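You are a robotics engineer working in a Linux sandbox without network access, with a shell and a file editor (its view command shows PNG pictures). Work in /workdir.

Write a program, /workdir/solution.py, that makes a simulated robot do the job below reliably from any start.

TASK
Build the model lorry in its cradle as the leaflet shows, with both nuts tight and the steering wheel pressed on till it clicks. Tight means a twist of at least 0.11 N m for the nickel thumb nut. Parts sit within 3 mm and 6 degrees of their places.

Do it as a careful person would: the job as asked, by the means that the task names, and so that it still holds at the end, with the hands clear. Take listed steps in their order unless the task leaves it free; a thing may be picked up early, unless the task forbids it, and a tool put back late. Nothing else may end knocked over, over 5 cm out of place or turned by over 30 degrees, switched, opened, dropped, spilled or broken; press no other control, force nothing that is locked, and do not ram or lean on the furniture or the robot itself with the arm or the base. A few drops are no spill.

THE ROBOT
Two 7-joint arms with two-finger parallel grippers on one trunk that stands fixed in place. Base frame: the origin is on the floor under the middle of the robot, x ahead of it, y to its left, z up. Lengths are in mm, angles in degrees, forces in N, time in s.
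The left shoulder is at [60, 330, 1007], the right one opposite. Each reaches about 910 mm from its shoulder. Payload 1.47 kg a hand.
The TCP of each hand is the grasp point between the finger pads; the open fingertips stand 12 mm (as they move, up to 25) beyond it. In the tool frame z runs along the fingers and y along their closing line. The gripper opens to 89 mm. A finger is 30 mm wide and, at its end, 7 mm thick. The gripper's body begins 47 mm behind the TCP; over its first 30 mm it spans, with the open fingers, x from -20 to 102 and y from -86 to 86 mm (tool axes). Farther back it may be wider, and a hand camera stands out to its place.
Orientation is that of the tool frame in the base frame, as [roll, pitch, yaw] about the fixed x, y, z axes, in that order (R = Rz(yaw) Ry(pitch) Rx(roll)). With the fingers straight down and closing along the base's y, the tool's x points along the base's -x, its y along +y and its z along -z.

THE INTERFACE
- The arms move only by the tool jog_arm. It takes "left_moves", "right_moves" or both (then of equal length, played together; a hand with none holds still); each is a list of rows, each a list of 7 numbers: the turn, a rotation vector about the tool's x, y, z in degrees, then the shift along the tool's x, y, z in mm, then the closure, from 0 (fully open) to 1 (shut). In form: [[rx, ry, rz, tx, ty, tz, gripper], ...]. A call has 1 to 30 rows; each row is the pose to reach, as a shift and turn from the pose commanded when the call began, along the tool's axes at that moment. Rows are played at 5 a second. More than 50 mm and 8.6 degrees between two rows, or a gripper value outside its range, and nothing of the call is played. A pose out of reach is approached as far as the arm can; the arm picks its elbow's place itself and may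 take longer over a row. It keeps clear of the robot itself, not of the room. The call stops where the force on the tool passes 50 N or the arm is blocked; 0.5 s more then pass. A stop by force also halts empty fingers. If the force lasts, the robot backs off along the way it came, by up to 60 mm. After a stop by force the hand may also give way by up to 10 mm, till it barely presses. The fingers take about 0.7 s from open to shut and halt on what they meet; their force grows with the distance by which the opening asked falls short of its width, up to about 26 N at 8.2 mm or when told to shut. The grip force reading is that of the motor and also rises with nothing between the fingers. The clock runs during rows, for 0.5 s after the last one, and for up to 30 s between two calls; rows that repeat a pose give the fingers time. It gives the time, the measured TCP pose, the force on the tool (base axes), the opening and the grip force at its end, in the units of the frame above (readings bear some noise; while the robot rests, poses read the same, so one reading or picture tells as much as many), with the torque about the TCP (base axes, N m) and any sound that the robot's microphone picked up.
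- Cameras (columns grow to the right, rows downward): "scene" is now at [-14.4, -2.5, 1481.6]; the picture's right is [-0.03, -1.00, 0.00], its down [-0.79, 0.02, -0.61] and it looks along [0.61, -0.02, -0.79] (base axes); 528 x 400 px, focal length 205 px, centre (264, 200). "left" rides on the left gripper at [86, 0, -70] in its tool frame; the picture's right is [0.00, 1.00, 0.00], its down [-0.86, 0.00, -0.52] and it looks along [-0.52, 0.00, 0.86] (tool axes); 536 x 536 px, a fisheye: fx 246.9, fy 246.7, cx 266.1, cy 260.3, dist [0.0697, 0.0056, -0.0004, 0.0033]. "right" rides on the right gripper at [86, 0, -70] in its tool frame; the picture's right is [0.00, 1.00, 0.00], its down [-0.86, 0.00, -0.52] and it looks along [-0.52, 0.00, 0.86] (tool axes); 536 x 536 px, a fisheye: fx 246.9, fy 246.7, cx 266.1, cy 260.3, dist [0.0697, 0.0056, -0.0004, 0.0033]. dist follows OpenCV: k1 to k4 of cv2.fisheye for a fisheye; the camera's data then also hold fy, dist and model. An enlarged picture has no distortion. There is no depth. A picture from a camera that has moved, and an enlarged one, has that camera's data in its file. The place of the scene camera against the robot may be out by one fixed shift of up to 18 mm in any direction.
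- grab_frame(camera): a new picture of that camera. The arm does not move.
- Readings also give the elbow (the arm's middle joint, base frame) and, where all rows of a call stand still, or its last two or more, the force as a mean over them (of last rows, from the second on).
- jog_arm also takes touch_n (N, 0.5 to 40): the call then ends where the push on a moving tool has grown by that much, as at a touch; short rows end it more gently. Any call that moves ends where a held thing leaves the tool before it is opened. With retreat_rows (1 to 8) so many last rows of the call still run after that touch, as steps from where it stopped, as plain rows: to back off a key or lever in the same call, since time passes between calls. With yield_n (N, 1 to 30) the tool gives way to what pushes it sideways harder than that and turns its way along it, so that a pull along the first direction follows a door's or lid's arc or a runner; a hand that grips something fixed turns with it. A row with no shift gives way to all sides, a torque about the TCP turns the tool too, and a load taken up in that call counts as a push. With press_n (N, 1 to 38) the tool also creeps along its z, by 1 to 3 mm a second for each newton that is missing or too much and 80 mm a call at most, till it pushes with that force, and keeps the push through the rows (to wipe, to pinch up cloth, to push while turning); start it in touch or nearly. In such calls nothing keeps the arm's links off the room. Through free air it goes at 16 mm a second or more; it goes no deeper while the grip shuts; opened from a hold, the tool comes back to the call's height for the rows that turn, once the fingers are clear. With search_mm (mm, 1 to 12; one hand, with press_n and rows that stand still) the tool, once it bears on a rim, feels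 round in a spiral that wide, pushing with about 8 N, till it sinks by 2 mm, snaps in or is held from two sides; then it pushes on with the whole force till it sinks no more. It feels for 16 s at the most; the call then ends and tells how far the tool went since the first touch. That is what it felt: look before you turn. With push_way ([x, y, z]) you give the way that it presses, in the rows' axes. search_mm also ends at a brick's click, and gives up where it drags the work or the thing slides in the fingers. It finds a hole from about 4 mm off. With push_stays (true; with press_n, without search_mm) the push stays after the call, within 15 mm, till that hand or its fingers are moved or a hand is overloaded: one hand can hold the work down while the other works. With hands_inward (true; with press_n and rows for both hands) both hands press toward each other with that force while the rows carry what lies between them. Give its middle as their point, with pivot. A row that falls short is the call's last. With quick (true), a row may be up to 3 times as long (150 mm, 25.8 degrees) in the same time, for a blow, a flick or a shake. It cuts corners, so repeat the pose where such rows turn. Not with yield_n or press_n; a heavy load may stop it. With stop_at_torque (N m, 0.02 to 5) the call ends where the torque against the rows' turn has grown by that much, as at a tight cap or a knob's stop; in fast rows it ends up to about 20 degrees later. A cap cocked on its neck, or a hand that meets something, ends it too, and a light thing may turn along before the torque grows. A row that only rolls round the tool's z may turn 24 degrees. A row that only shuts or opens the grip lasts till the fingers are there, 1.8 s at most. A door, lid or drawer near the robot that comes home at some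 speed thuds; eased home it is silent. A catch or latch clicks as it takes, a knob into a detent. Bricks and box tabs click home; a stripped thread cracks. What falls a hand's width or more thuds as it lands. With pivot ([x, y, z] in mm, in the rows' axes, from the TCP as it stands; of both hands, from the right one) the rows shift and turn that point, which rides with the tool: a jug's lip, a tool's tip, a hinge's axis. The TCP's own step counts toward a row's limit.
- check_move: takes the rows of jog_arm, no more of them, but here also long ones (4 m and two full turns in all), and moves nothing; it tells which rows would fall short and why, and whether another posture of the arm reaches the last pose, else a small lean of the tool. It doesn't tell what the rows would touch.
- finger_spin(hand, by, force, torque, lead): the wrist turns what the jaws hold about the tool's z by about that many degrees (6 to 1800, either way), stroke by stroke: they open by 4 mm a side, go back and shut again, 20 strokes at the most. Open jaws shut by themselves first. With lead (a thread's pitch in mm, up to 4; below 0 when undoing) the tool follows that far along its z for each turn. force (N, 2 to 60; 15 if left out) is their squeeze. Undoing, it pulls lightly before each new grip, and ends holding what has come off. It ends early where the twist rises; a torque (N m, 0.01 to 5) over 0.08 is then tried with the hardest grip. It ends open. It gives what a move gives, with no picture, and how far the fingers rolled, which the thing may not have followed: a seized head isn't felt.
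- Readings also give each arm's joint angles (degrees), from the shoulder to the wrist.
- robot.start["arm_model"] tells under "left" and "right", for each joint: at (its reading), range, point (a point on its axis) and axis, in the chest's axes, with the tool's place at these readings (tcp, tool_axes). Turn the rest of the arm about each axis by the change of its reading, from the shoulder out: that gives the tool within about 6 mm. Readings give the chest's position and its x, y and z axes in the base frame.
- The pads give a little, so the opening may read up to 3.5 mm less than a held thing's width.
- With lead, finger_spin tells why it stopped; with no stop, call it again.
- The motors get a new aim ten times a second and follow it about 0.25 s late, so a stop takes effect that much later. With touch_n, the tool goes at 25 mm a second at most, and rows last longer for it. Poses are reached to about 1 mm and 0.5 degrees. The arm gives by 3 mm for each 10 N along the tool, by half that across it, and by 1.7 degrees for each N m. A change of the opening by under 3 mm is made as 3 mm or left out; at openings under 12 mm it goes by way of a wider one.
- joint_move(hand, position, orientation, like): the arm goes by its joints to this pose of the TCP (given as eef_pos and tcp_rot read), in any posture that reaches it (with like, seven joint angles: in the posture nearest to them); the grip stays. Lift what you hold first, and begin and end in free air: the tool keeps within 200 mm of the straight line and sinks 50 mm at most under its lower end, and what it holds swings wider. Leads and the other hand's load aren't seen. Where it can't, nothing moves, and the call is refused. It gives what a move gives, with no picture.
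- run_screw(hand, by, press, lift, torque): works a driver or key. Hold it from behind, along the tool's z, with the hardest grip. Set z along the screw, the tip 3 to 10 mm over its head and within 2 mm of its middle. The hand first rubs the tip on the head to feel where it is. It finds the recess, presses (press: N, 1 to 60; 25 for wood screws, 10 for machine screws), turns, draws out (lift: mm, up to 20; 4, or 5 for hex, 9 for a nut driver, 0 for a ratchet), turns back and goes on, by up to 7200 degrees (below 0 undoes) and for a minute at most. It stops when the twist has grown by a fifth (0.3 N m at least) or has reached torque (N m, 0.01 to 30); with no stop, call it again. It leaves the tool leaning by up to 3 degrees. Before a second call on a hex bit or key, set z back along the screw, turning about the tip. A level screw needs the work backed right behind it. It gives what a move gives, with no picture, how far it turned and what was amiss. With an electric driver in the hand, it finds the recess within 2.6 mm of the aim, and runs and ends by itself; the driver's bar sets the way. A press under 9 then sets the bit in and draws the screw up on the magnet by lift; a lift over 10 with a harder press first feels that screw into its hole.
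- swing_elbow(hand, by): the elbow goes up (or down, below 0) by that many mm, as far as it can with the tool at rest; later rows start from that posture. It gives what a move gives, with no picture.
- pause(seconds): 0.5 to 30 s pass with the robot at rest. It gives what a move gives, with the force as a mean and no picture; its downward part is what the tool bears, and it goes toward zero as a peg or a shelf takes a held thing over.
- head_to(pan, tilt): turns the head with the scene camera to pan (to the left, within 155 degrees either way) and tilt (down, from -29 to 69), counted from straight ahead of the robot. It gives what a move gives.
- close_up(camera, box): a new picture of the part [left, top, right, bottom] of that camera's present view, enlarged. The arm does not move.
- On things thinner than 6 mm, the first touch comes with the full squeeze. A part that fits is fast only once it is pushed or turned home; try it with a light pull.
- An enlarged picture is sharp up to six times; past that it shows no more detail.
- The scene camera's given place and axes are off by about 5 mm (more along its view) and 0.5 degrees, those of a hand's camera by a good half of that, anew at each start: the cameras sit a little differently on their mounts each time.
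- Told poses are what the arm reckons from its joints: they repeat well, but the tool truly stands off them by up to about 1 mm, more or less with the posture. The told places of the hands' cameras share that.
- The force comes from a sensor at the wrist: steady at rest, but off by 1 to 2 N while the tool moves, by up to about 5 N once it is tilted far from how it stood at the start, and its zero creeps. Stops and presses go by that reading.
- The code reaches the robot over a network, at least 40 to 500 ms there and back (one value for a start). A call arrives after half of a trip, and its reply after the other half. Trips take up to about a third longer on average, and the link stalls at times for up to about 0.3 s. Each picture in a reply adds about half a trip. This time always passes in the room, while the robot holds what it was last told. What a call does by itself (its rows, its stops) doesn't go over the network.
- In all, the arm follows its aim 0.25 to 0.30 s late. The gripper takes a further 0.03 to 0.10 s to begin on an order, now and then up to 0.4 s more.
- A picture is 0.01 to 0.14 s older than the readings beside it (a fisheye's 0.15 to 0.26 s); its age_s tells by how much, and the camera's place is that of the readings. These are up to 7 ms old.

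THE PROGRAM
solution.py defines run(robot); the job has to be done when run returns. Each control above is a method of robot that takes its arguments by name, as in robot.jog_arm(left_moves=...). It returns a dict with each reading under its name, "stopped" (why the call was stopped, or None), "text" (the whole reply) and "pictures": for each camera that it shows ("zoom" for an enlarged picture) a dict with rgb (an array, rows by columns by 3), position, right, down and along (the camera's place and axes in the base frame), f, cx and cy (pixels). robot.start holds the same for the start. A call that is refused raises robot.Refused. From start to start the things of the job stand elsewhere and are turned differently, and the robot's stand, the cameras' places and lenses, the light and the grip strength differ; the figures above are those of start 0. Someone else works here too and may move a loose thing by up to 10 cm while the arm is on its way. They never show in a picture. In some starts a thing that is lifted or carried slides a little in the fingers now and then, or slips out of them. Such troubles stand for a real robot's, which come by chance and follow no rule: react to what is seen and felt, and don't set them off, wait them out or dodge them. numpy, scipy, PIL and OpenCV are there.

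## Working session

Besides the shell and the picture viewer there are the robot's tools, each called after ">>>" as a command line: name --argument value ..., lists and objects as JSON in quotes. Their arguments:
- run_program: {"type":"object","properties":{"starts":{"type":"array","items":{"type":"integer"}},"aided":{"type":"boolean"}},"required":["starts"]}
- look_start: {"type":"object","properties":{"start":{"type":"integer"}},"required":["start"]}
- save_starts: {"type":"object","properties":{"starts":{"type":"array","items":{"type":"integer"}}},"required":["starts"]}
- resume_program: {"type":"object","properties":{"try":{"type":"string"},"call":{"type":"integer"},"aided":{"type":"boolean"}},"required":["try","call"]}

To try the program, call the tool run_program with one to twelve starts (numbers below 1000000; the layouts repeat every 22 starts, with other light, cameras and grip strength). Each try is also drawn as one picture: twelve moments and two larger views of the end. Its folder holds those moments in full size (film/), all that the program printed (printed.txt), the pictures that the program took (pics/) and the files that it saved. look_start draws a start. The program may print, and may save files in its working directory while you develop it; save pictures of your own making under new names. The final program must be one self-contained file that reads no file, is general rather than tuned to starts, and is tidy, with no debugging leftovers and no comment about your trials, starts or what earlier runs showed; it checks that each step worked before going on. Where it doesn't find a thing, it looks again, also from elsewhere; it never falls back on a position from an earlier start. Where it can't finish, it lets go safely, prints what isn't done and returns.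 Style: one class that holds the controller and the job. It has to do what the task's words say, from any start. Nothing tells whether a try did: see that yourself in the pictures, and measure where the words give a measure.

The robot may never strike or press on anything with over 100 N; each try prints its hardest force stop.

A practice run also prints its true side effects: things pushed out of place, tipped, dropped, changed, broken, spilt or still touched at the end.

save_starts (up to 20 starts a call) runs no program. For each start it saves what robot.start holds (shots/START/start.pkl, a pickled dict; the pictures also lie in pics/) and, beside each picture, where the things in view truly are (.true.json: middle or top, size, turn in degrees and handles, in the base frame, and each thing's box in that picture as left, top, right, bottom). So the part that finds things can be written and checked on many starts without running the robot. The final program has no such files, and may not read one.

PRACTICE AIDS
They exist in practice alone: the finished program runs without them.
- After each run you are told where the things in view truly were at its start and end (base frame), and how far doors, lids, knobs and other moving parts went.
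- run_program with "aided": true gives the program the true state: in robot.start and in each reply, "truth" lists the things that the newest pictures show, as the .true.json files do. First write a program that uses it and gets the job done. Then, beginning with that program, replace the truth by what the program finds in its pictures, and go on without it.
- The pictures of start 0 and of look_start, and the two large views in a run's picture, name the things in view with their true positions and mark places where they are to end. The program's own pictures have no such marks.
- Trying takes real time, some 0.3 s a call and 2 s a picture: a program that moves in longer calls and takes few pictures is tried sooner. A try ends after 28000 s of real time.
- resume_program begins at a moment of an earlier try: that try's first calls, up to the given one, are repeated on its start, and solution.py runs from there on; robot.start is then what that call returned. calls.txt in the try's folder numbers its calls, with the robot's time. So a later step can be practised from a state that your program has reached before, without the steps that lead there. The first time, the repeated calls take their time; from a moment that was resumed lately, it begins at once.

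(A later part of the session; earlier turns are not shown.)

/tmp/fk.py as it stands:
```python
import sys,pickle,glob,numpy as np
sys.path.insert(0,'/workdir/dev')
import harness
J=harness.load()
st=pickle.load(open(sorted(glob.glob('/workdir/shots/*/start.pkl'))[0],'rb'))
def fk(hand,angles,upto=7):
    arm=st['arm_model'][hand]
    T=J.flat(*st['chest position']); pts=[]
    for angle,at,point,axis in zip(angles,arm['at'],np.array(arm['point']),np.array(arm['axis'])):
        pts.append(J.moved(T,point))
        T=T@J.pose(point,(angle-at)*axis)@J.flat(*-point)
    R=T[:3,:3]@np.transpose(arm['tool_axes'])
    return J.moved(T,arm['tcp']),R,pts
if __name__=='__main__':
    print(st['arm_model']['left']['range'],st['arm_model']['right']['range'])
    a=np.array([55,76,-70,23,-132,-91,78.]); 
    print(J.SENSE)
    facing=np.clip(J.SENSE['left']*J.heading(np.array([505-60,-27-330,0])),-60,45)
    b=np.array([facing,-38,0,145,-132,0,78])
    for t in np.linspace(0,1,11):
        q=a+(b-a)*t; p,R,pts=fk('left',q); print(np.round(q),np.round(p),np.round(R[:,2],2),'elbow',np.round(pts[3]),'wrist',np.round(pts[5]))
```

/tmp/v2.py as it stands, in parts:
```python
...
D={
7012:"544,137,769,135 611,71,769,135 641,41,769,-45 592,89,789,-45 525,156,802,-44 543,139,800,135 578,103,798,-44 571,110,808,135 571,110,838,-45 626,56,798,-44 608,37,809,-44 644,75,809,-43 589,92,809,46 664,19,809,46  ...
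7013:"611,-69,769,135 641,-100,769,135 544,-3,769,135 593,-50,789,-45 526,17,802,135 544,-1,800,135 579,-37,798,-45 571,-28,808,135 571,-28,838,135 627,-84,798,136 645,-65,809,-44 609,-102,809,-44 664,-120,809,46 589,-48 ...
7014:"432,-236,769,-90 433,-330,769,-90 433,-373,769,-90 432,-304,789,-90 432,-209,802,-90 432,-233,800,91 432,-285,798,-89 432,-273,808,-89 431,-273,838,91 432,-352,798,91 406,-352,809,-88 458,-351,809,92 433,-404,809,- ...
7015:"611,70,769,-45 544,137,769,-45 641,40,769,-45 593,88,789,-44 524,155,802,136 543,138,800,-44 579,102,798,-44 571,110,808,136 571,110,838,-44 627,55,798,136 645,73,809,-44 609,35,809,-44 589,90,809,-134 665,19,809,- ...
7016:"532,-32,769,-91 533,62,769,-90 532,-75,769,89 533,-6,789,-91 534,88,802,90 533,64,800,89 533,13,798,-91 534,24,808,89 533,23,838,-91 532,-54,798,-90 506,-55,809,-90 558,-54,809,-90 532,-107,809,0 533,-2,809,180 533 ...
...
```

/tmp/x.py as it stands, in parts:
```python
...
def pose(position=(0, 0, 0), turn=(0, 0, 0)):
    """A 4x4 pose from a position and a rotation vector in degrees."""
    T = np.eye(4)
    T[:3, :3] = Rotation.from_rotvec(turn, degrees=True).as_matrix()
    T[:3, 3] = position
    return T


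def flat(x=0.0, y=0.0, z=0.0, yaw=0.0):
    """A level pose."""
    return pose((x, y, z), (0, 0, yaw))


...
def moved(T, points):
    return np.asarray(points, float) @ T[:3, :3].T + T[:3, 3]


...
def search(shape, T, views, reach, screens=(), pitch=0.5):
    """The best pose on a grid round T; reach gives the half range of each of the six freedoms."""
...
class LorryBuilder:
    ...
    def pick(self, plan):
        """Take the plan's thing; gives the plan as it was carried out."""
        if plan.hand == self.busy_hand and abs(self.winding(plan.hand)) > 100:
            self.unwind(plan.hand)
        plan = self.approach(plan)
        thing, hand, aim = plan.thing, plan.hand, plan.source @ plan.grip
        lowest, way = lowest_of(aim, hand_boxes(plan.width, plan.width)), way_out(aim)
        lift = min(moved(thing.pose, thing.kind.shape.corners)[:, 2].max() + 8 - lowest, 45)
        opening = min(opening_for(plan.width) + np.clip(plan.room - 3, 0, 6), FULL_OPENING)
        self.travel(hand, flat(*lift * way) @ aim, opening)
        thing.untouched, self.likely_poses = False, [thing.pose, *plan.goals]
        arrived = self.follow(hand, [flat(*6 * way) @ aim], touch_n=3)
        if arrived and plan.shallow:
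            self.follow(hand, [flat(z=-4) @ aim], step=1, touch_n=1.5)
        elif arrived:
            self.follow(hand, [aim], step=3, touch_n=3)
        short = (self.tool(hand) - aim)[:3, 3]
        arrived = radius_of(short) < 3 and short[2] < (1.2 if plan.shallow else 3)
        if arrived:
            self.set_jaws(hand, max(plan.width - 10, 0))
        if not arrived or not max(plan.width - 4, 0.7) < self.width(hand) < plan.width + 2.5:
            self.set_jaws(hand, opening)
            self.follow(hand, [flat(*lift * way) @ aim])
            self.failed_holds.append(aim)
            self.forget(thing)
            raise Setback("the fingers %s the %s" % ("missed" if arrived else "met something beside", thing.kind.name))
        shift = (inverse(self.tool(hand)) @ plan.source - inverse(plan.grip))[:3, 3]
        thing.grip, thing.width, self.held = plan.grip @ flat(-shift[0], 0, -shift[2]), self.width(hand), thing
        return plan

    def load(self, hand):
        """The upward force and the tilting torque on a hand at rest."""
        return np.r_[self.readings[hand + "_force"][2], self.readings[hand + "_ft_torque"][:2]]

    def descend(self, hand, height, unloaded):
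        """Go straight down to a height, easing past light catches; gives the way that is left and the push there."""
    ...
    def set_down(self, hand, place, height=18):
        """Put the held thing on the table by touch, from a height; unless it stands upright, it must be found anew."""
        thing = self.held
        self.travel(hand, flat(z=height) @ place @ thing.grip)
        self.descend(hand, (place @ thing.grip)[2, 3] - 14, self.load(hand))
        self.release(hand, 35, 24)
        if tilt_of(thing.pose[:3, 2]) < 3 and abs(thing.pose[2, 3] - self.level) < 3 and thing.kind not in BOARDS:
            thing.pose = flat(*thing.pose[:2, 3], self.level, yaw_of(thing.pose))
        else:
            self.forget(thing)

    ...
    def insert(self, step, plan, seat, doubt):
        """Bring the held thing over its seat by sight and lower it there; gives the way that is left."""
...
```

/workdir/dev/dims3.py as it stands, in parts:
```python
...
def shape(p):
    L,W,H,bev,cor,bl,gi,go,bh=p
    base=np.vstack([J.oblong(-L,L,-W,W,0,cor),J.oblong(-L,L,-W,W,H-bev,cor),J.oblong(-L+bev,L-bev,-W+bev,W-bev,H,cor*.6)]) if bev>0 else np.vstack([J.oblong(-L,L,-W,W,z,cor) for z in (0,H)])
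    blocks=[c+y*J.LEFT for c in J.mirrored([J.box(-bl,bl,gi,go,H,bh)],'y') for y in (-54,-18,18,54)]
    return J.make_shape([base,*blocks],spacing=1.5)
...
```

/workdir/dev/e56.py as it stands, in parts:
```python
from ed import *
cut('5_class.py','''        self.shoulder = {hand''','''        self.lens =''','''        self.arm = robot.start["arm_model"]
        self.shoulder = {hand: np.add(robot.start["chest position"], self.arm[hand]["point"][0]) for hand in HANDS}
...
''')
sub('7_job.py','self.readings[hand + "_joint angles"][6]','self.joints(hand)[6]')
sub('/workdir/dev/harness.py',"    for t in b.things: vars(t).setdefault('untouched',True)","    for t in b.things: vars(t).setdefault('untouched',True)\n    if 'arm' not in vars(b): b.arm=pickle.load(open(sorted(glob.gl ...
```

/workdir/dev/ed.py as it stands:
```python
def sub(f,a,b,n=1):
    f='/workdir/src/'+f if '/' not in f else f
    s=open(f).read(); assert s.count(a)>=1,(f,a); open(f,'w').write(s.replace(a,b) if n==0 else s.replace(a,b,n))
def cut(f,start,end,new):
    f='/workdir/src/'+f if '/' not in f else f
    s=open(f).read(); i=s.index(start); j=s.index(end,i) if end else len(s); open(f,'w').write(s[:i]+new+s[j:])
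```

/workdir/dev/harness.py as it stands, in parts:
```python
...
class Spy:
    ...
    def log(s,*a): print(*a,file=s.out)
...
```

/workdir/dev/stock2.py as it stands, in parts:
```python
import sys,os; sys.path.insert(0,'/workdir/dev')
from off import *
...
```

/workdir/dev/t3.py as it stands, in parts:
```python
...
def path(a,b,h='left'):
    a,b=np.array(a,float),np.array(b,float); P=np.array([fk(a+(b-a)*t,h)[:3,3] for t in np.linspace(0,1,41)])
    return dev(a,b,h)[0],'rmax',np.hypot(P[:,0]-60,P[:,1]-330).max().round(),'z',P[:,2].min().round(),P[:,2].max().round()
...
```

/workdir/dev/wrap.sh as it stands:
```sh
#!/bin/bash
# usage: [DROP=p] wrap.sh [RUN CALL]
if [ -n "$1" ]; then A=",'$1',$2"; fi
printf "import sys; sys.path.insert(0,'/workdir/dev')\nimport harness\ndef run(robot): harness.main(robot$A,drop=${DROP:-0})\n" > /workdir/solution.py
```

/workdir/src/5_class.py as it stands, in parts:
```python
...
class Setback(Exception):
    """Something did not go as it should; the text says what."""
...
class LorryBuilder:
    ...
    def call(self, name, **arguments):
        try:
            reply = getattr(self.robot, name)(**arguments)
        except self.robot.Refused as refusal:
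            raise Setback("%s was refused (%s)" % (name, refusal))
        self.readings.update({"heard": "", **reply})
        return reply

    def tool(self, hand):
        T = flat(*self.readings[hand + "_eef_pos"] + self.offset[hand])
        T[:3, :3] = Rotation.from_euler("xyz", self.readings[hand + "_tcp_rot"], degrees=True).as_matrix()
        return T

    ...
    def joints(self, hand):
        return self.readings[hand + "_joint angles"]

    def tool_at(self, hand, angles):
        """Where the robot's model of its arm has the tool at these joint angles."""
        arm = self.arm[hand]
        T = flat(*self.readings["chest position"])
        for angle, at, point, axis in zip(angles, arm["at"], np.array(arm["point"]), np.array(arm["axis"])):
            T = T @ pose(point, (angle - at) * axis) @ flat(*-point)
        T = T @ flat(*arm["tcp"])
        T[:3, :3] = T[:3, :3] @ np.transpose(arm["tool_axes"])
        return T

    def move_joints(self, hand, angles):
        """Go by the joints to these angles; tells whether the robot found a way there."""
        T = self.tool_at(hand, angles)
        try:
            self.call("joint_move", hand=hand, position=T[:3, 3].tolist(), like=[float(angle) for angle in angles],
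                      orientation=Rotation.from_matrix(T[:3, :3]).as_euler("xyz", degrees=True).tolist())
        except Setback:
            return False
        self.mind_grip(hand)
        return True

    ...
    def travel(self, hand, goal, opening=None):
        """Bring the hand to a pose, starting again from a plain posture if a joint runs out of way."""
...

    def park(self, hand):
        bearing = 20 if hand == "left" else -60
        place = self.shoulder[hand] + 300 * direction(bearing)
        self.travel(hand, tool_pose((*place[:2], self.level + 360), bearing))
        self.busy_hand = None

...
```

View /workdir/m1.png

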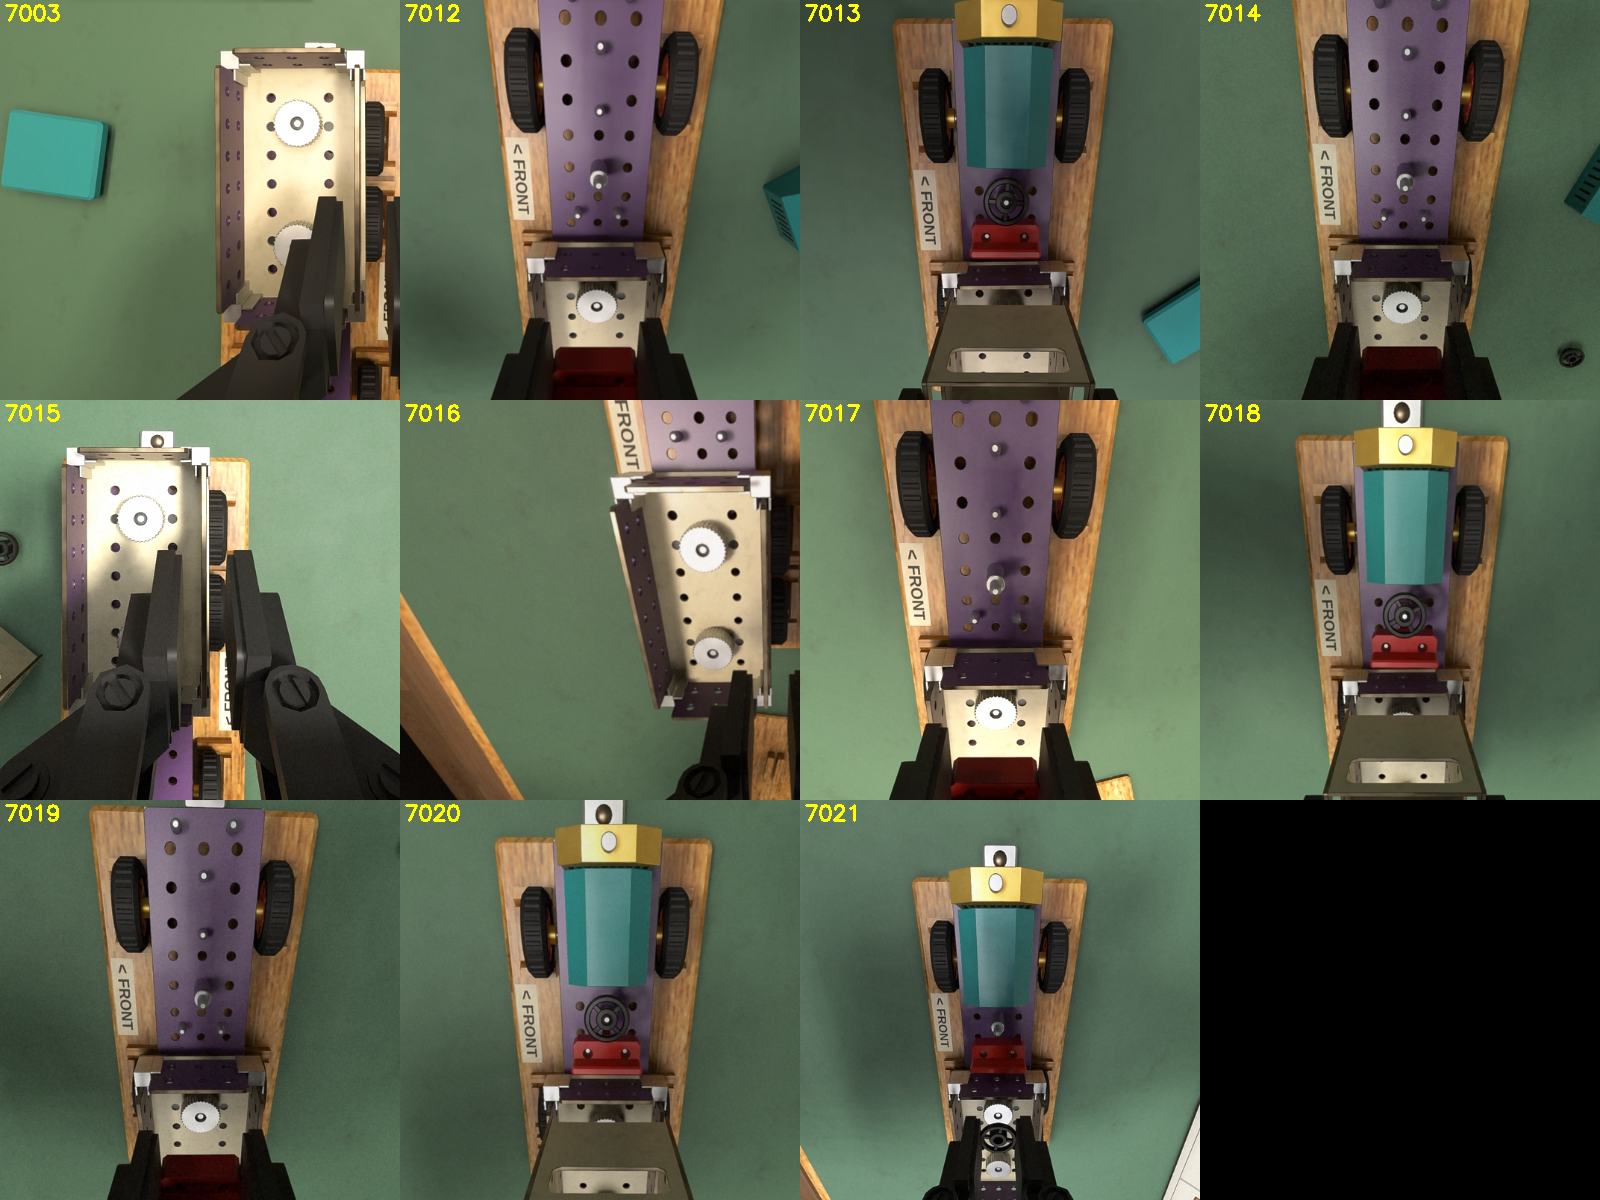

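```bash
cd /workdir; cat > /tmp/w.py <<'E'
import sys,re,glob; sys.path.insert(0,'/tmp')
from fk import *
rows=[]
files=sorted(glob.glob('/workdir/runs/0[5-7]*/log.txt'))
for f in files:
    for l in open(f):
        m=re.match(r'(\d+) \d+/\d+ (\w+) ([lr]) .*?\[([^\]]*)\] \[([^\]]*)\] w .*F \[[^\]]*\] \[([^\]]*)\]',l)
        if not m: continue
        q=np.array(m[6].split(','),float)
        if q[5]>20 and abs(float(m[5].split(',')[1]))<40: continue
        p,R,pts=fk('left' if m[3]=='l' else 'right',q)
        rows.append((pts[5][2]-740,pts[6][2]-740,f.split('/')[3],int(m[1]),q.astype(int).tolist(),np.round(pts[5]).tolist(),float(m[5].split(',')[1]),'leant' in l))
print(len(files),len(rows))
seen={}
for r in sorted(rows):
    k=(r[2],r[3]//15)
    if k in seen or r[0]>105: continue
    seen[k]=1; print('%.0f %.0f'%r[:2],*r[2:])
E
python3 /tmp/w.py | head -40; grep -l "leant" runs/*/log.txt
cat > /tmp/m.py <<'E'
import glob,re,cv2,numpy as np,json,sys
src=open('/tmp/v.py').read(); a={}; exec(src[:src.index('W=[')],a); D=a['D']
src=open('/tmp/v2.py').read(); exec(src[:src.index('W=[')],a); D.update(a['D'])
ims=[]
for s,t in D.items():
    P=np.array([[float(x) for x in p.split(',')] for p in t.split()]); other=np.r_[2*P[9,:2]-P[15,:2],805]
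    fs=sorted(glob.glob(f'/workdir/runs/07[89]_start{s}/pics/*_zoom.png'),key=lambda f:int(re.search(r'/(\d+)_zoom',f)[1]))
    best=(-1,None)
    for f in fs[len(fs)//2:]:
        j=json.load(open(f[:-3]+'json')); j=j.get('camera',j) if isinstance(j.get('camera'),dict) else j
        d=other-j['position']; z=d@j['along']
        if z<=0: continue
        u=np.array([d@j['right'],d@j['down']])/z*j['f']+(j['cx'],j['cy']); r=int(16*j['f']/z); x,y=u.astype(int)
        im=cv2.imread(f)
        if x<r or y<r or x+r>im.shape[1] or y+r>im.shape[0]: continue
        c=cv2.resize(im[y-r:y+r,x-r:x+r],(200,200)); v=np.percentile(c[75:125,75:125].min(2),25)
        if v>best[0]*0.85: best=(v,c)
    im=best[1] if best[1] is not None else np.zeros((200,200,3),'u1'); cv2.putText(im,str(s),(4,18),0,.6,(0,0,255),2); ims.append(im)
ims+=[ims[0]*0]*2
cv2.imwrite('/workdir/m1.png',np.vstack([np.hstack(ims[i:i+6]) for i in (0,6,12,18)]))
E
python3 /tmp/m.py
```

```text
111 2032
37 76 061_start144 755 [28, 56, 4, 139, 30, -85, 5] [277.0, -188.0, 777.0] -69.8 False
41 78 054_start20 850 [66, 58, -15, 145, 3, -91, 15] [219.0, 173.0, 781.0] -69.7 False
46 86 077_start6003 794 [46, 57, 18, 137, 65, -90, 6] [163.0, 71.0, 786.0] -70.2 False
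46 86 077_start6003 795 [46, 57, 18, 137, 65, -90, 6] [163.0, 71.0, 786.0] -70.2 False
51 80 077_start6003 767 [76, 61, -29, 133, 28, -64, 28] [288.0, 127.0, 791.0] -70.2 True
54 74 057_start121 486 [-132, 95, 58, 125, -156, -3, 41] [203.0, -650.0, 794.0] -70.1 False
65 104 054_start20 590 [11, 52, 12, 132, 31, -78, -7] [352.0, -197.0, 805.0] -70.6 False
65 102 054_start20 607 [12, 52, 12, 132, 30, -77, -7] [349.0, -192.0, 805.0] -69.7 False
66 104 054_start20 579 [11, 52, 13, 132, 31, -78, -8] [350.0, -191.0, 806.0] -70.6 False
78 79 065_start232 818 [-26, 81, 53, 137, -11, -71, -63] [294.0, -139.0, 818.0] -69.8 False
83 76 065_start232 784 [-30, 84, 55, 138, -11, -68, -68] [294.0, -144.0, 823.0] -69.7 False
89 128 054_start20 568 [12, 47, 16, 140, 34, -82, -6] [311.0, -183.0, 829.0] -69.7 False
91 72 077_start6003 832 [141, -103, -109, 114, -40, 30, -77] [444.0, -158.0, 831.0] -69.9 False
92 123 077_start6003 762 [78, 53, -32, 138, 26, -62, 26] [287.0, 127.0, 832.0] -70.1 False
95 98 061_start134 715 [58, -98, -114, 126, -168, 11, 60] [281.0, -623.0, 835.0] -70.4 False
101 101 065_start232 848 [-13, 61, 45, 138, 3, -64, -44] [304.0, -140.0, 841.0] -60.0 False
103 125 063_start220 454 [-47, 89, 65, 96, -51, -6, -38] [556.0, -329.0, 843.0] -70.2 False
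103 125 063_start220 466 [-47, 89, 65, 96, -51, -6, -38] [556.0, -329.0, 843.0] -70.2 False
104 127 063_start220 494 [-48, 90, 66, 95, -51, -6, -40] [560.0, -338.0, 844.0] -70.4 False
104 127 063_start220 495 [-48, 90, 66, 95, -51, -6, -40] [560.0, -338.0, 844.0] -70.4 False
runs/077_start6003/log.txt
```

View /workdir/m1.png

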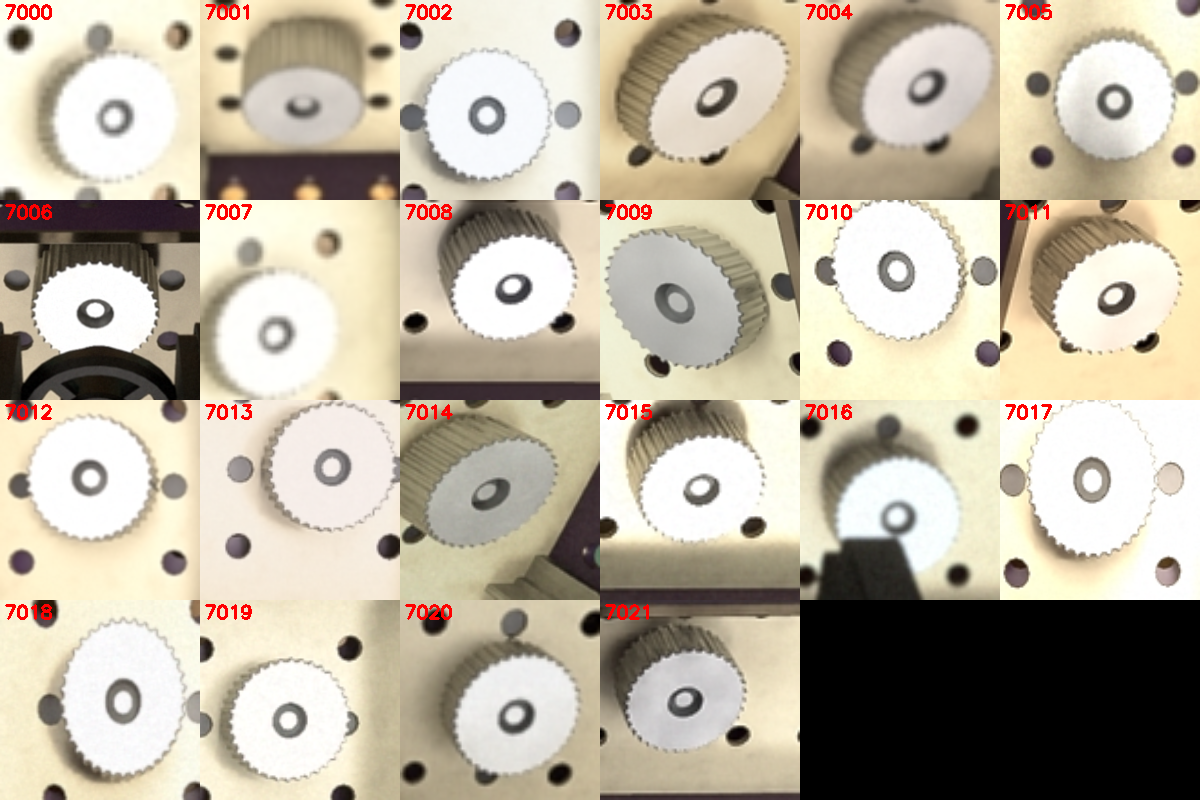

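```bash
cd /workdir; cat > /tmp/n.py <<'E'
import sys; sys.path.insert(0,'/tmp')
from fk import *
from scipy.spatial.transform import Rotation as Ro
def err(h,q,p0,R0):
    p,R,_=fk(h,q); return np.r_[p-p0,300*Ro.from_matrix(R@R0.T).as_rotvec()]
def jac(h,q,p0,R0): return np.array([(err(h,q+1e-3*e,p0,R0)-err(h,q,p0,R0))/1e-3 for e in np.eye(7)]).T
for h,q0 in (('left',[76,61,-29,133,28,-64,28]),('left',[28,56,4,139,30,-85,5]),('left',[66,58,-15,145,3,-91,15]),('right',[-132,95,58,125,-156,-3,41]),('left',[11,52,12,132,31,-78,-7])):
    p0,R0,_=fk(h,q0); print(h,q0,p0.round())
    for sg in (1,-1):
        q=np.array(q0,float); prev=None
        for i in range(61):
            Jm=jac(h,q,p0,R0); n=np.linalg.svd(Jm)[2][-1]
            n=n*(sg*np.sign(n[4]) if prev is None else np.sign(n@prev)); prev=n
            q=q+3*n
            for _ in range(2): q=q-np.linalg.pinv(jac(h,q,p0,R0))@err(h,q,p0,R0)
            if i%10==0:
                pts=fk(h,q)[2]; print('  ',sg,q.round(),'elbow z %.0f wrist %.0f'%(pts[3][2],pts[5][2]-740))
E
python3 /tmp/n.py; grep -n "def strain_of" -A32 src/4_plan.py
```

```text
left [76, 61, -29, 133, 28, -64, 28] [517.   9. 769.]
   1 [ 74.  60. -27. 133.  28. -65.  26.] elbow z 1112 wrist 50
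   1 [ 58.  56. -10. 131.  28. -71.  10.] elbow z 1129 wrist 44
   1 [ 40.  56.   8. 129.  27. -77.  -5.] elbow z 1128 wrist 43
   1 [ 23.  61.  25. 127.  23. -83. -20.] elbow z 1110 wrist 46
   1 [  8.  70.  41. 126.  17. -87. -37.] elbow z 1071 wrist 56
   1 [ -3.  83.  55. 125.  10. -91. -55.] elbow z 1014 wrist 72
   1 [-12.  98.  66. 124.   1. -92. -75.] elbow z 945 wrist 94
   -1 [ 78.  62. -31. 133.  28. -63.  30.] elbow z 1106 wrist 52
   -1 [ 92.  71. -45. 135.  24. -57.  48.] elbow z 1067 wrist 67
   -1 [102.  83. -56. 137.  16. -52.  69.] elbow z 1014 wrist 89
   -1 [110.  96. -65. 138.   6. -50.  91.] elbow z 954 wrist 116
   -1 [115. 110. -73. 138.  -5. -50. 113.] elbow z 893 wrist 143
   -1 [119. 125. -80. 137. -16. -52. 135.] elbow z 833 wrist 165
   -1 [121. 141. -88. 135. -24. -57. 157.] elbow z 778 wrist 180
left [28, 56, 4, 139, 30, -85, 5] [535. 183. 766.]
   1 [ 30.  56.   2. 139.  30. -84.   6.] elbow z 1128 wrist 37
   1 [ 48.  57. -15. 141.  33. -77.  21.] elbow z 1124 wrist 42
   1 [ 66.  63. -30. 143.  33. -69.  37.] elbow z 1101 wrist 51
   1 [ 81.  73. -43. 146.  30. -61.  55.] elbow z 1058 wrist 67
   1 [ 93.  85. -53. 148.  22. -54.  75.] elbow z 1002 wrist 89
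   1 [102.  98. -60. 149.  11. -50.  96.] elbow z 942 wrist 116
   1 [110. 111. -66. 150.  -2. -49. 118.] elbow z 883 wrist 142
   -1 [ 26.  56.   6. 139.  30. -86.   4.] elbow z 1127 wrist 37
   -1 [  9.  60.  22. 137.  25. -92. -12.] elbow z 1110 wrist 38
   -1 [ -7.  69.  37. 136.  18. -97. -28.] elbow z 1074 wrist 46
   -1 [ -20.   81.   50.  134.    9. -101.  -47.] elbow z 1020 wrist 60
   -1 [ -30.   95.   60.  134.   -1. -102.  -66.] elbow z 953 wrist 80
   -1 [ -38.  112.   68.  135.  -11. -100.  -87.] elbow z 881 wrist 105
   -1 [ -45.  129.   74.  136.  -20.  -96. -106.] elbow z 811 wrist 129
left [66, 58, -15, 145, 3, -91, 15] [369. -37. 767.]
   1 [ 68.  58. -17. 145.   3. -91.  17.] elbow z 1118 wrist 42
   1 [ 85.  65. -32. 145.   7. -90.  34.] elbow z 1090 wrist 51
   1 [100.  76. -45. 146.  10. -87.  53.] elbow z 1041 wrist 68
   1 [113.  91. -54. 147.  12. -84.  74.] elbow z 972 wrist 90
   1 [124. 108. -61. 148.  13. -80.  95.] elbow z 895 wrist 116
   1 [134. 125. -64. 149.  12. -76. 116.] elbow z 820 wrist 142
   1 [146. 142. -64. 150.   9. -73. 137.] elbow z 761 wrist 163
   -1 [ 64.  58. -13. 145.   3. -91.  13.] elbow z 1121 wrist 41
   -1 [ 46.  56.   3. 145.  -1. -91.  -3.] elbow z 1126 wrist 39
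   -1 [ 28.  59.  20. 145.  -5. -91. -20.] elbow z 1114 wrist 43
   -1 [ 11.  67.  35. 146.  -8. -89. -38.] elbow z 1081 wrist 54
   -1 [ -3.  79.  47. 146. -11. -86. -57.] elbow z 1028 wrist 72
   -1 [-16.  94.  56. 147. -13. -83. -78.] elbow z 956 wrist 96
   -1 [-26. 111.  62. 149. -13. -79. -99.] elbow z 878 wrist 122
right [-132, 95, 58, 125, -156, -3, 41] [ 453. -594.  762.]
   1 [-132.   95.   58.  125. -154.   -3.   39.] elbow z 952 wrist 52
   1 [-135.   99.   55.  129. -136.   -0.   16.] elbow z 934 wrist 39
   1 [-142.  106.   54.  133. -121.    7.   -6.] elbow z 899 wrist 37
   1 [-154.  119.   53.  137. -114.   22.  -23.] elbow z 837 wrist 42
   1 [-169.  134.   48.  139. -115.   38.  -34.] elbow z 779 wrist 48
   1 [-189.  145.   37.  141. -117.   52.  -42.] elbow z 743 wrist 54
   1 [-210.  151.   21.  142. -121.   63.  -47.] elbow z 727 wrist 59
   -1 [-132.   95.   58.  125. -158.   -3.   43.] elbow z 955 wrist 56
   -1 [-130.   93.   62.  123. -177.   -4.   66.] elbow z 969 wrist 79
   -1 [-129.   90.   65.  124. -196.   -4.   89.] elbow z 984 wrist 107
   -1 [-128.   87.   68.  127. -214.   -2.  112.] elbow z 1003 wrist 135
   -1 [-127.   81.   69.  131. -231.    2.  135.] elbow z 1035 wrist 158
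   -1 [-123.   69.   66.  135. -244.   13.  155.] elbow z 1094 wrist 172
   -1 [-113.   52.   57.  138. -246.   29.  169.] elbow z 1165 wrist 177
left [11, 52, 12, 132, 31, -78, -7] [604. 253. 793.]
   1 [ 13.  52.  10. 132.  31. -77.  -6.] elbow z 1148 wrist 65
   1 [ 31.  51.  -8. 134.  33. -71.   8.] elbow z 1151 wrist 66
   1 [ 48.  55. -26. 136.  32. -64.  23.] elbow z 1138 wrist 70
   1 [ 63.  63. -41. 138.  29. -57.  40.] elbow z 1106 wrist 82
   1 [ 75.  74. -54. 140.  21. -51.  60.] elbow z 1059 wrist 100
   1 [ 83.  86. -63. 142.  10. -48.  81.] elbow z 1004 wrist 125
   1 [ 89.  99. -71. 142.  -3. -47. 103.] elbow z 945 wrist 153
   -1 [  9.  52.  14. 132.  31. -79.  -8.] elbow z 1146 wrist 65
   -1 [ -7.  59.  31. 130.  27. -85. -23.] elbow z 1122 wrist 70
   -1 [-21.  69.  47. 128.  20. -91. -40.] elbow z 1078 wrist 81
   -1 [-32.  83.  60. 127.  12. -95. -58.] elbow z 1015 wrist 98
   -1 [-39.  99.  71. 126.   2. -97. -77.] elbow z 943 wrist 120
   -1 [-44. 116.  80. 127.  -8. -96. -97.] elbow z 869 wrist 145
   -1 [ -46.  134.   90.  128.  -17.  -93. -116.] elbow z 803 wrist 168
44:def strain_of(shoulder, tools):
45-    """How awkward tool poses are for an arm; infinite where it cannot take them and lift from them."""
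46-    stretch = np.maximum(stretch_of(shoulder, tools), stretch_of(shoulder - 45 * UP, tools))
47-    wrist = tools[..., :3, 3] - 247 * tools[..., :3, 2] - shoulder
48-    near = np.minimum(radius_of(wrist), radius_of(tools[..., :3, 3] - shoulder) + 65)
49-    clear = (near > 215) & (radius_of(wrist + shoulder * (0, 2, 0)) > 240)  # of its own shoulder and of the other one
50-    roll = abs(wrap(heading(tools[..., :3, 0]) - heading(wrist)))
51-    tilt = tilt_of(-tools[..., :3, 2])
52-    strain = tilt / 12 + (np.maximum(stretch - 600, 0) + np.maximum(roll - 115, 0) + np.maximum(280 - near, 0) / 2) / 25
53-    return np.where(clear & (stretch < 642) & (roll < 160), strain, np.inf)
54-
55-
56-def way_out(tool):
57-    """The steepest way up that keeps a thing between the jaws."""
58-    way = UP - tool[2, 1] * tool[:3, 1]
59-    return way / np.linalg.norm(way)
60-
61-
62-def tip_of(opening):
63-    """How far the fingertips stand beyond the TCP."""
64-    return np.interp(opening, (0, 8, 22, 36, 49, 62, 75, 89), (24.5, 25.4, 25.4, 24.7, 23.3, 21, 17.4, 12))
65-
66-
67-def opening_for(width):
68-    """The least opening with which the jaws pass a thing of that width."""
69-    return np.clip(width + 8, 13, FULL_OPENING)
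70-
71-
72-def hand_boxes(inner, outer):
73-    """Boxes (x0, x1, y0, y1, z0, z1) round the hand's half on +y, for jaws between two openings. Fingers first."""
74-    tip = tip_of(inner)
75-    fingers = [(-15, 15, inner / 2, outer / 2 + thick, tip_of(outer) - high, tip - low)
76-               for low, high, thick in ((0, 17, 7), (17, 39, 11.5), (39, 50, 16), (50, 60, 30))]
```

```bash
cd /workdir; cp -r src src_v7; cat > /tmp/p2.py <<'E'
import sys; sys.path.insert(0,'/workdir/dev')
from ed import sub,cut
cut('5_class.py','    def tool_at(','    def move_joints(','''    def link_at(self, hand, angles):
        """How the robot's model of its arm carries the link behind the joints whose angles are given."""
        arm = self.arm[hand]
        T = flat(*self.readings["chest position"])
        for angle, at, point, axis in zip(angles, arm["at"], np.array(arm["point"]), np.array(arm["axis"])):
            T = T @ pose(point, (angle - at) * axis) @ flat(*-point)
        return T

    def tool_at(self, hand, angles):
        T = self.link_at(hand, angles) @ flat(*self.arm[hand]["tcp"])
        T[:3, :3] = T[:3, :3] @ np.transpose(self.arm[hand]["tool_axes"])
        return T

''')
sub('5_class.py','''    def park(self, hand):''','''    def keep_wrist_up(self, hand, goal):
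        """Before the hand sinks to a pose, swing the elbow if the wrist would come down on the table."""
        def clear():
            wrist = moved(self.link_at(hand, self.joints(hand)[:5]), self.arm[hand]["point"][5])
            return wrist[2] + (goal - self.tool(hand))[2, 3] > self.level + 62

        for swing in (-130, 260):
            if not clear():
                self.call("swing_elbow", hand=hand, by=swing)
                LOG('swung', swing, np.round(self.joints(hand)), clear())
        if not clear():
            self.failed_holds.append(goal)
            raise Setback("the %s wrist would meet the table" % hand)

    def park(self, hand):''')
sub('7_job.py','''        self.travel(hand, flat(*lift * way) @ aim, opening)
''','''        self.keep_wrist_up(hand, aim)
        self.travel(hand, flat(*lift * way) @ aim, opening)
''')
sub('7_job.py','''        self.descend(hand, (place @ thing.grip)[2, 3] - 14, self.load(hand))
''','''        self.keep_wrist_up(hand, place @ thing.grip)
        self.descend(hand, (place @ thing.grip)[2, 3] - 14, self.load(hand))
''')
E
python3 /tmp/p2.py; python3 dev/build.py /tmp/x.py; ls runs/077_start6003/state_7*; grep -E "^(75[6-9]|76[0-5]) " runs/077_start6003/log.txt | cut -c1-90; awk '$2>1590 && $2<1615' runs/077_start6003/calls.txt; head -3 runs/077_start6003/calls.txt
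```

```text
2460 lines
runs/077_start6003/state_760.pkl
runs/077_start6003/state_773.pkl
runs/077_start6003/state_788.pkl
runs/077_start6003/state_798.pkl
756 40/1576 jog_a l 20  [532.9, 0.1, 822.0] [179.8, 0.0, -22.9] w 88.8 F [-0.5, -0.4, -0.1
758 41/1578 jog_a l 2  [532.9, 0.2, 822.1] [179.8, 0.0, -22.9] w 88.8 F [-0.6, -0.4, -0.1]
759 42/1582 jog_a l 20  [532.8, 0.6, 822.3] [-180.0, -0.1, -138.2] w 88.8 F [-0.3, -0.2, 0
761 62/1599 jog_a l 2  [532.8, 0.6, 822.4] [-180.0, -0.1, -138.2] w 88.8 F [-0.2, -0.2, 0.
762 64/1606 jog_a l 27  [514.5, 5.3, 811.7] [-179.2, -70.1, -20.5] w 50.0 F [-0.4, 2.5, 2.
764 66/1608 jog_a l 2  [514.4, 5.3, 811.5] [-179.1, -70.0, -20.5] w 50.0 F [-0.5, 2.6, 2.8
765 67/1610 jog_a l 5  [515.3, 5.4, 779.4] [179.5, -70.3, -19.2] w 22.0 F [-0.7, 2.7, 2.9]
768 1599.2 s jog_arm
769 1606.0 s jog_arm
770 1606.2 s close_up
771 1608.5 s jog_arm
772 1610.5 s jog_arm
773 1611.7 s jog_arm
774 1613.3 s jog_arm
775 1614.7 s jog_arm
1 3.7 s jog_arm
2 4.9 s jog_arm
3 11.7 s jog_arm
```

```bash
cd /workdir; dev/wrap.sh 077_start6003 760; cat solution.py
```

```text
import sys; sys.path.insert(0,'/workdir/dev')
import harness
def run(robot): harness.main(robot,'077_start6003',760,drop=0)
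```

>>> resume_program --try "077_start6003" --call 767 --aided true

```text
start 6003: the program ran to its end; ended at 2068 s after 224 calls; force stops 0; side effects: none; picture: runs/080_start6003/film.png
truly, at the start (base frame, mm): wheel set middle [284.0, 177.0, 759.0], turned -52.0 degrees; wheel set middle [328.0, 116.0, 759.0], turned -42.0 degrees; wheel set middle [432.0, 327.0, 759.0], turned 1.0 degrees; lorry chassis middle [479.0, 45.0, 767.0], turned 134.0 degrees; brass radiator middle [484.0, 163.0, 757.0], turned -148.0 degrees; teal bonnet middle [433.0, 193.0, 755.0], turned 44.0 degrees; red seat middle [474.0, 227.0, 753.0], turned -50.0 degrees; cream cab middle [655.0, 163.0, 769.0], turned -83.0 degrees; teal cab roof middle [581.0, 252.0, 747.0], turned -131.0 degrees; load bed middle [665.0, -201.0, 753.0], turned -78.0 degrees; side board middle [730.0, -69.0, 758.0], turned -66.0 degrees; side board middle [763.0, -54.0, 758.0], turned -66.0 degrees; end board middle [796.0, -40.0, 758.0], turned -66.0 degrees; end board middle [829.0, -25.0, 758.0], turned -66.0 degrees; steering wheel middle [692.0, 112.0, 744.0], turned -104.0 degrees; nickel thumb nut middle [558.0, -113.0, 745.0], turned -155.0 degrees
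truly, at the end (base frame, mm): wheel set middle [610.0, 71.0, 769.0], turned -45.0 degrees; wheel set middle [544.0, 138.0, 769.0], turned -45.0 degrees; wheel set middle [640.0, 41.0, 769.0], turned -45.0 degrees; lorry chassis middle [592.0, 89.0, 789.0], turned -45.0 degrees; brass radiator middle [525.0, 157.0, 802.0], turned -45.0 degrees; teal bonnet middle [542.0, 139.0, 800.0], turned -45.0 degrees; red seat middle [579.0, 103.0, 798.0], turned -45.0 degrees; cream cab middle [571.0, 110.0, 808.0], turned 135.0 degrees; teal cab roof middle [571.0, 111.0, 838.0], turned -45.0 degrees; load bed middle [626.0, 55.0, 798.0], turned -44.0 degrees; side board middle [644.0, 74.0, 809.0], turned -44.0 degrees; side board middle [607.0, 36.0, 809.0], turned -44.0 degrees; end board middle [589.0, 92.0, 809.0], turned -134.0 degrees; end board middle [663.0, 19.0, 809.0], turned -134.0 degrees; steering wheel middle [565.0, 116.0, 812.0], turned -76.0 degrees; nickel thumb nut middle [644.0, 37.0, 800.0], turned -46.0 degrees
truly, parts that move: door lever turns from 0 (shut) to 40 (open) degrees: -0 at the start, -0 to -0 on the way, -0 at the end
Setback: the left arm finds no way to a plain posture.
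The lorry is built.
TRUTH 16 things: all within 2.6 mm
```

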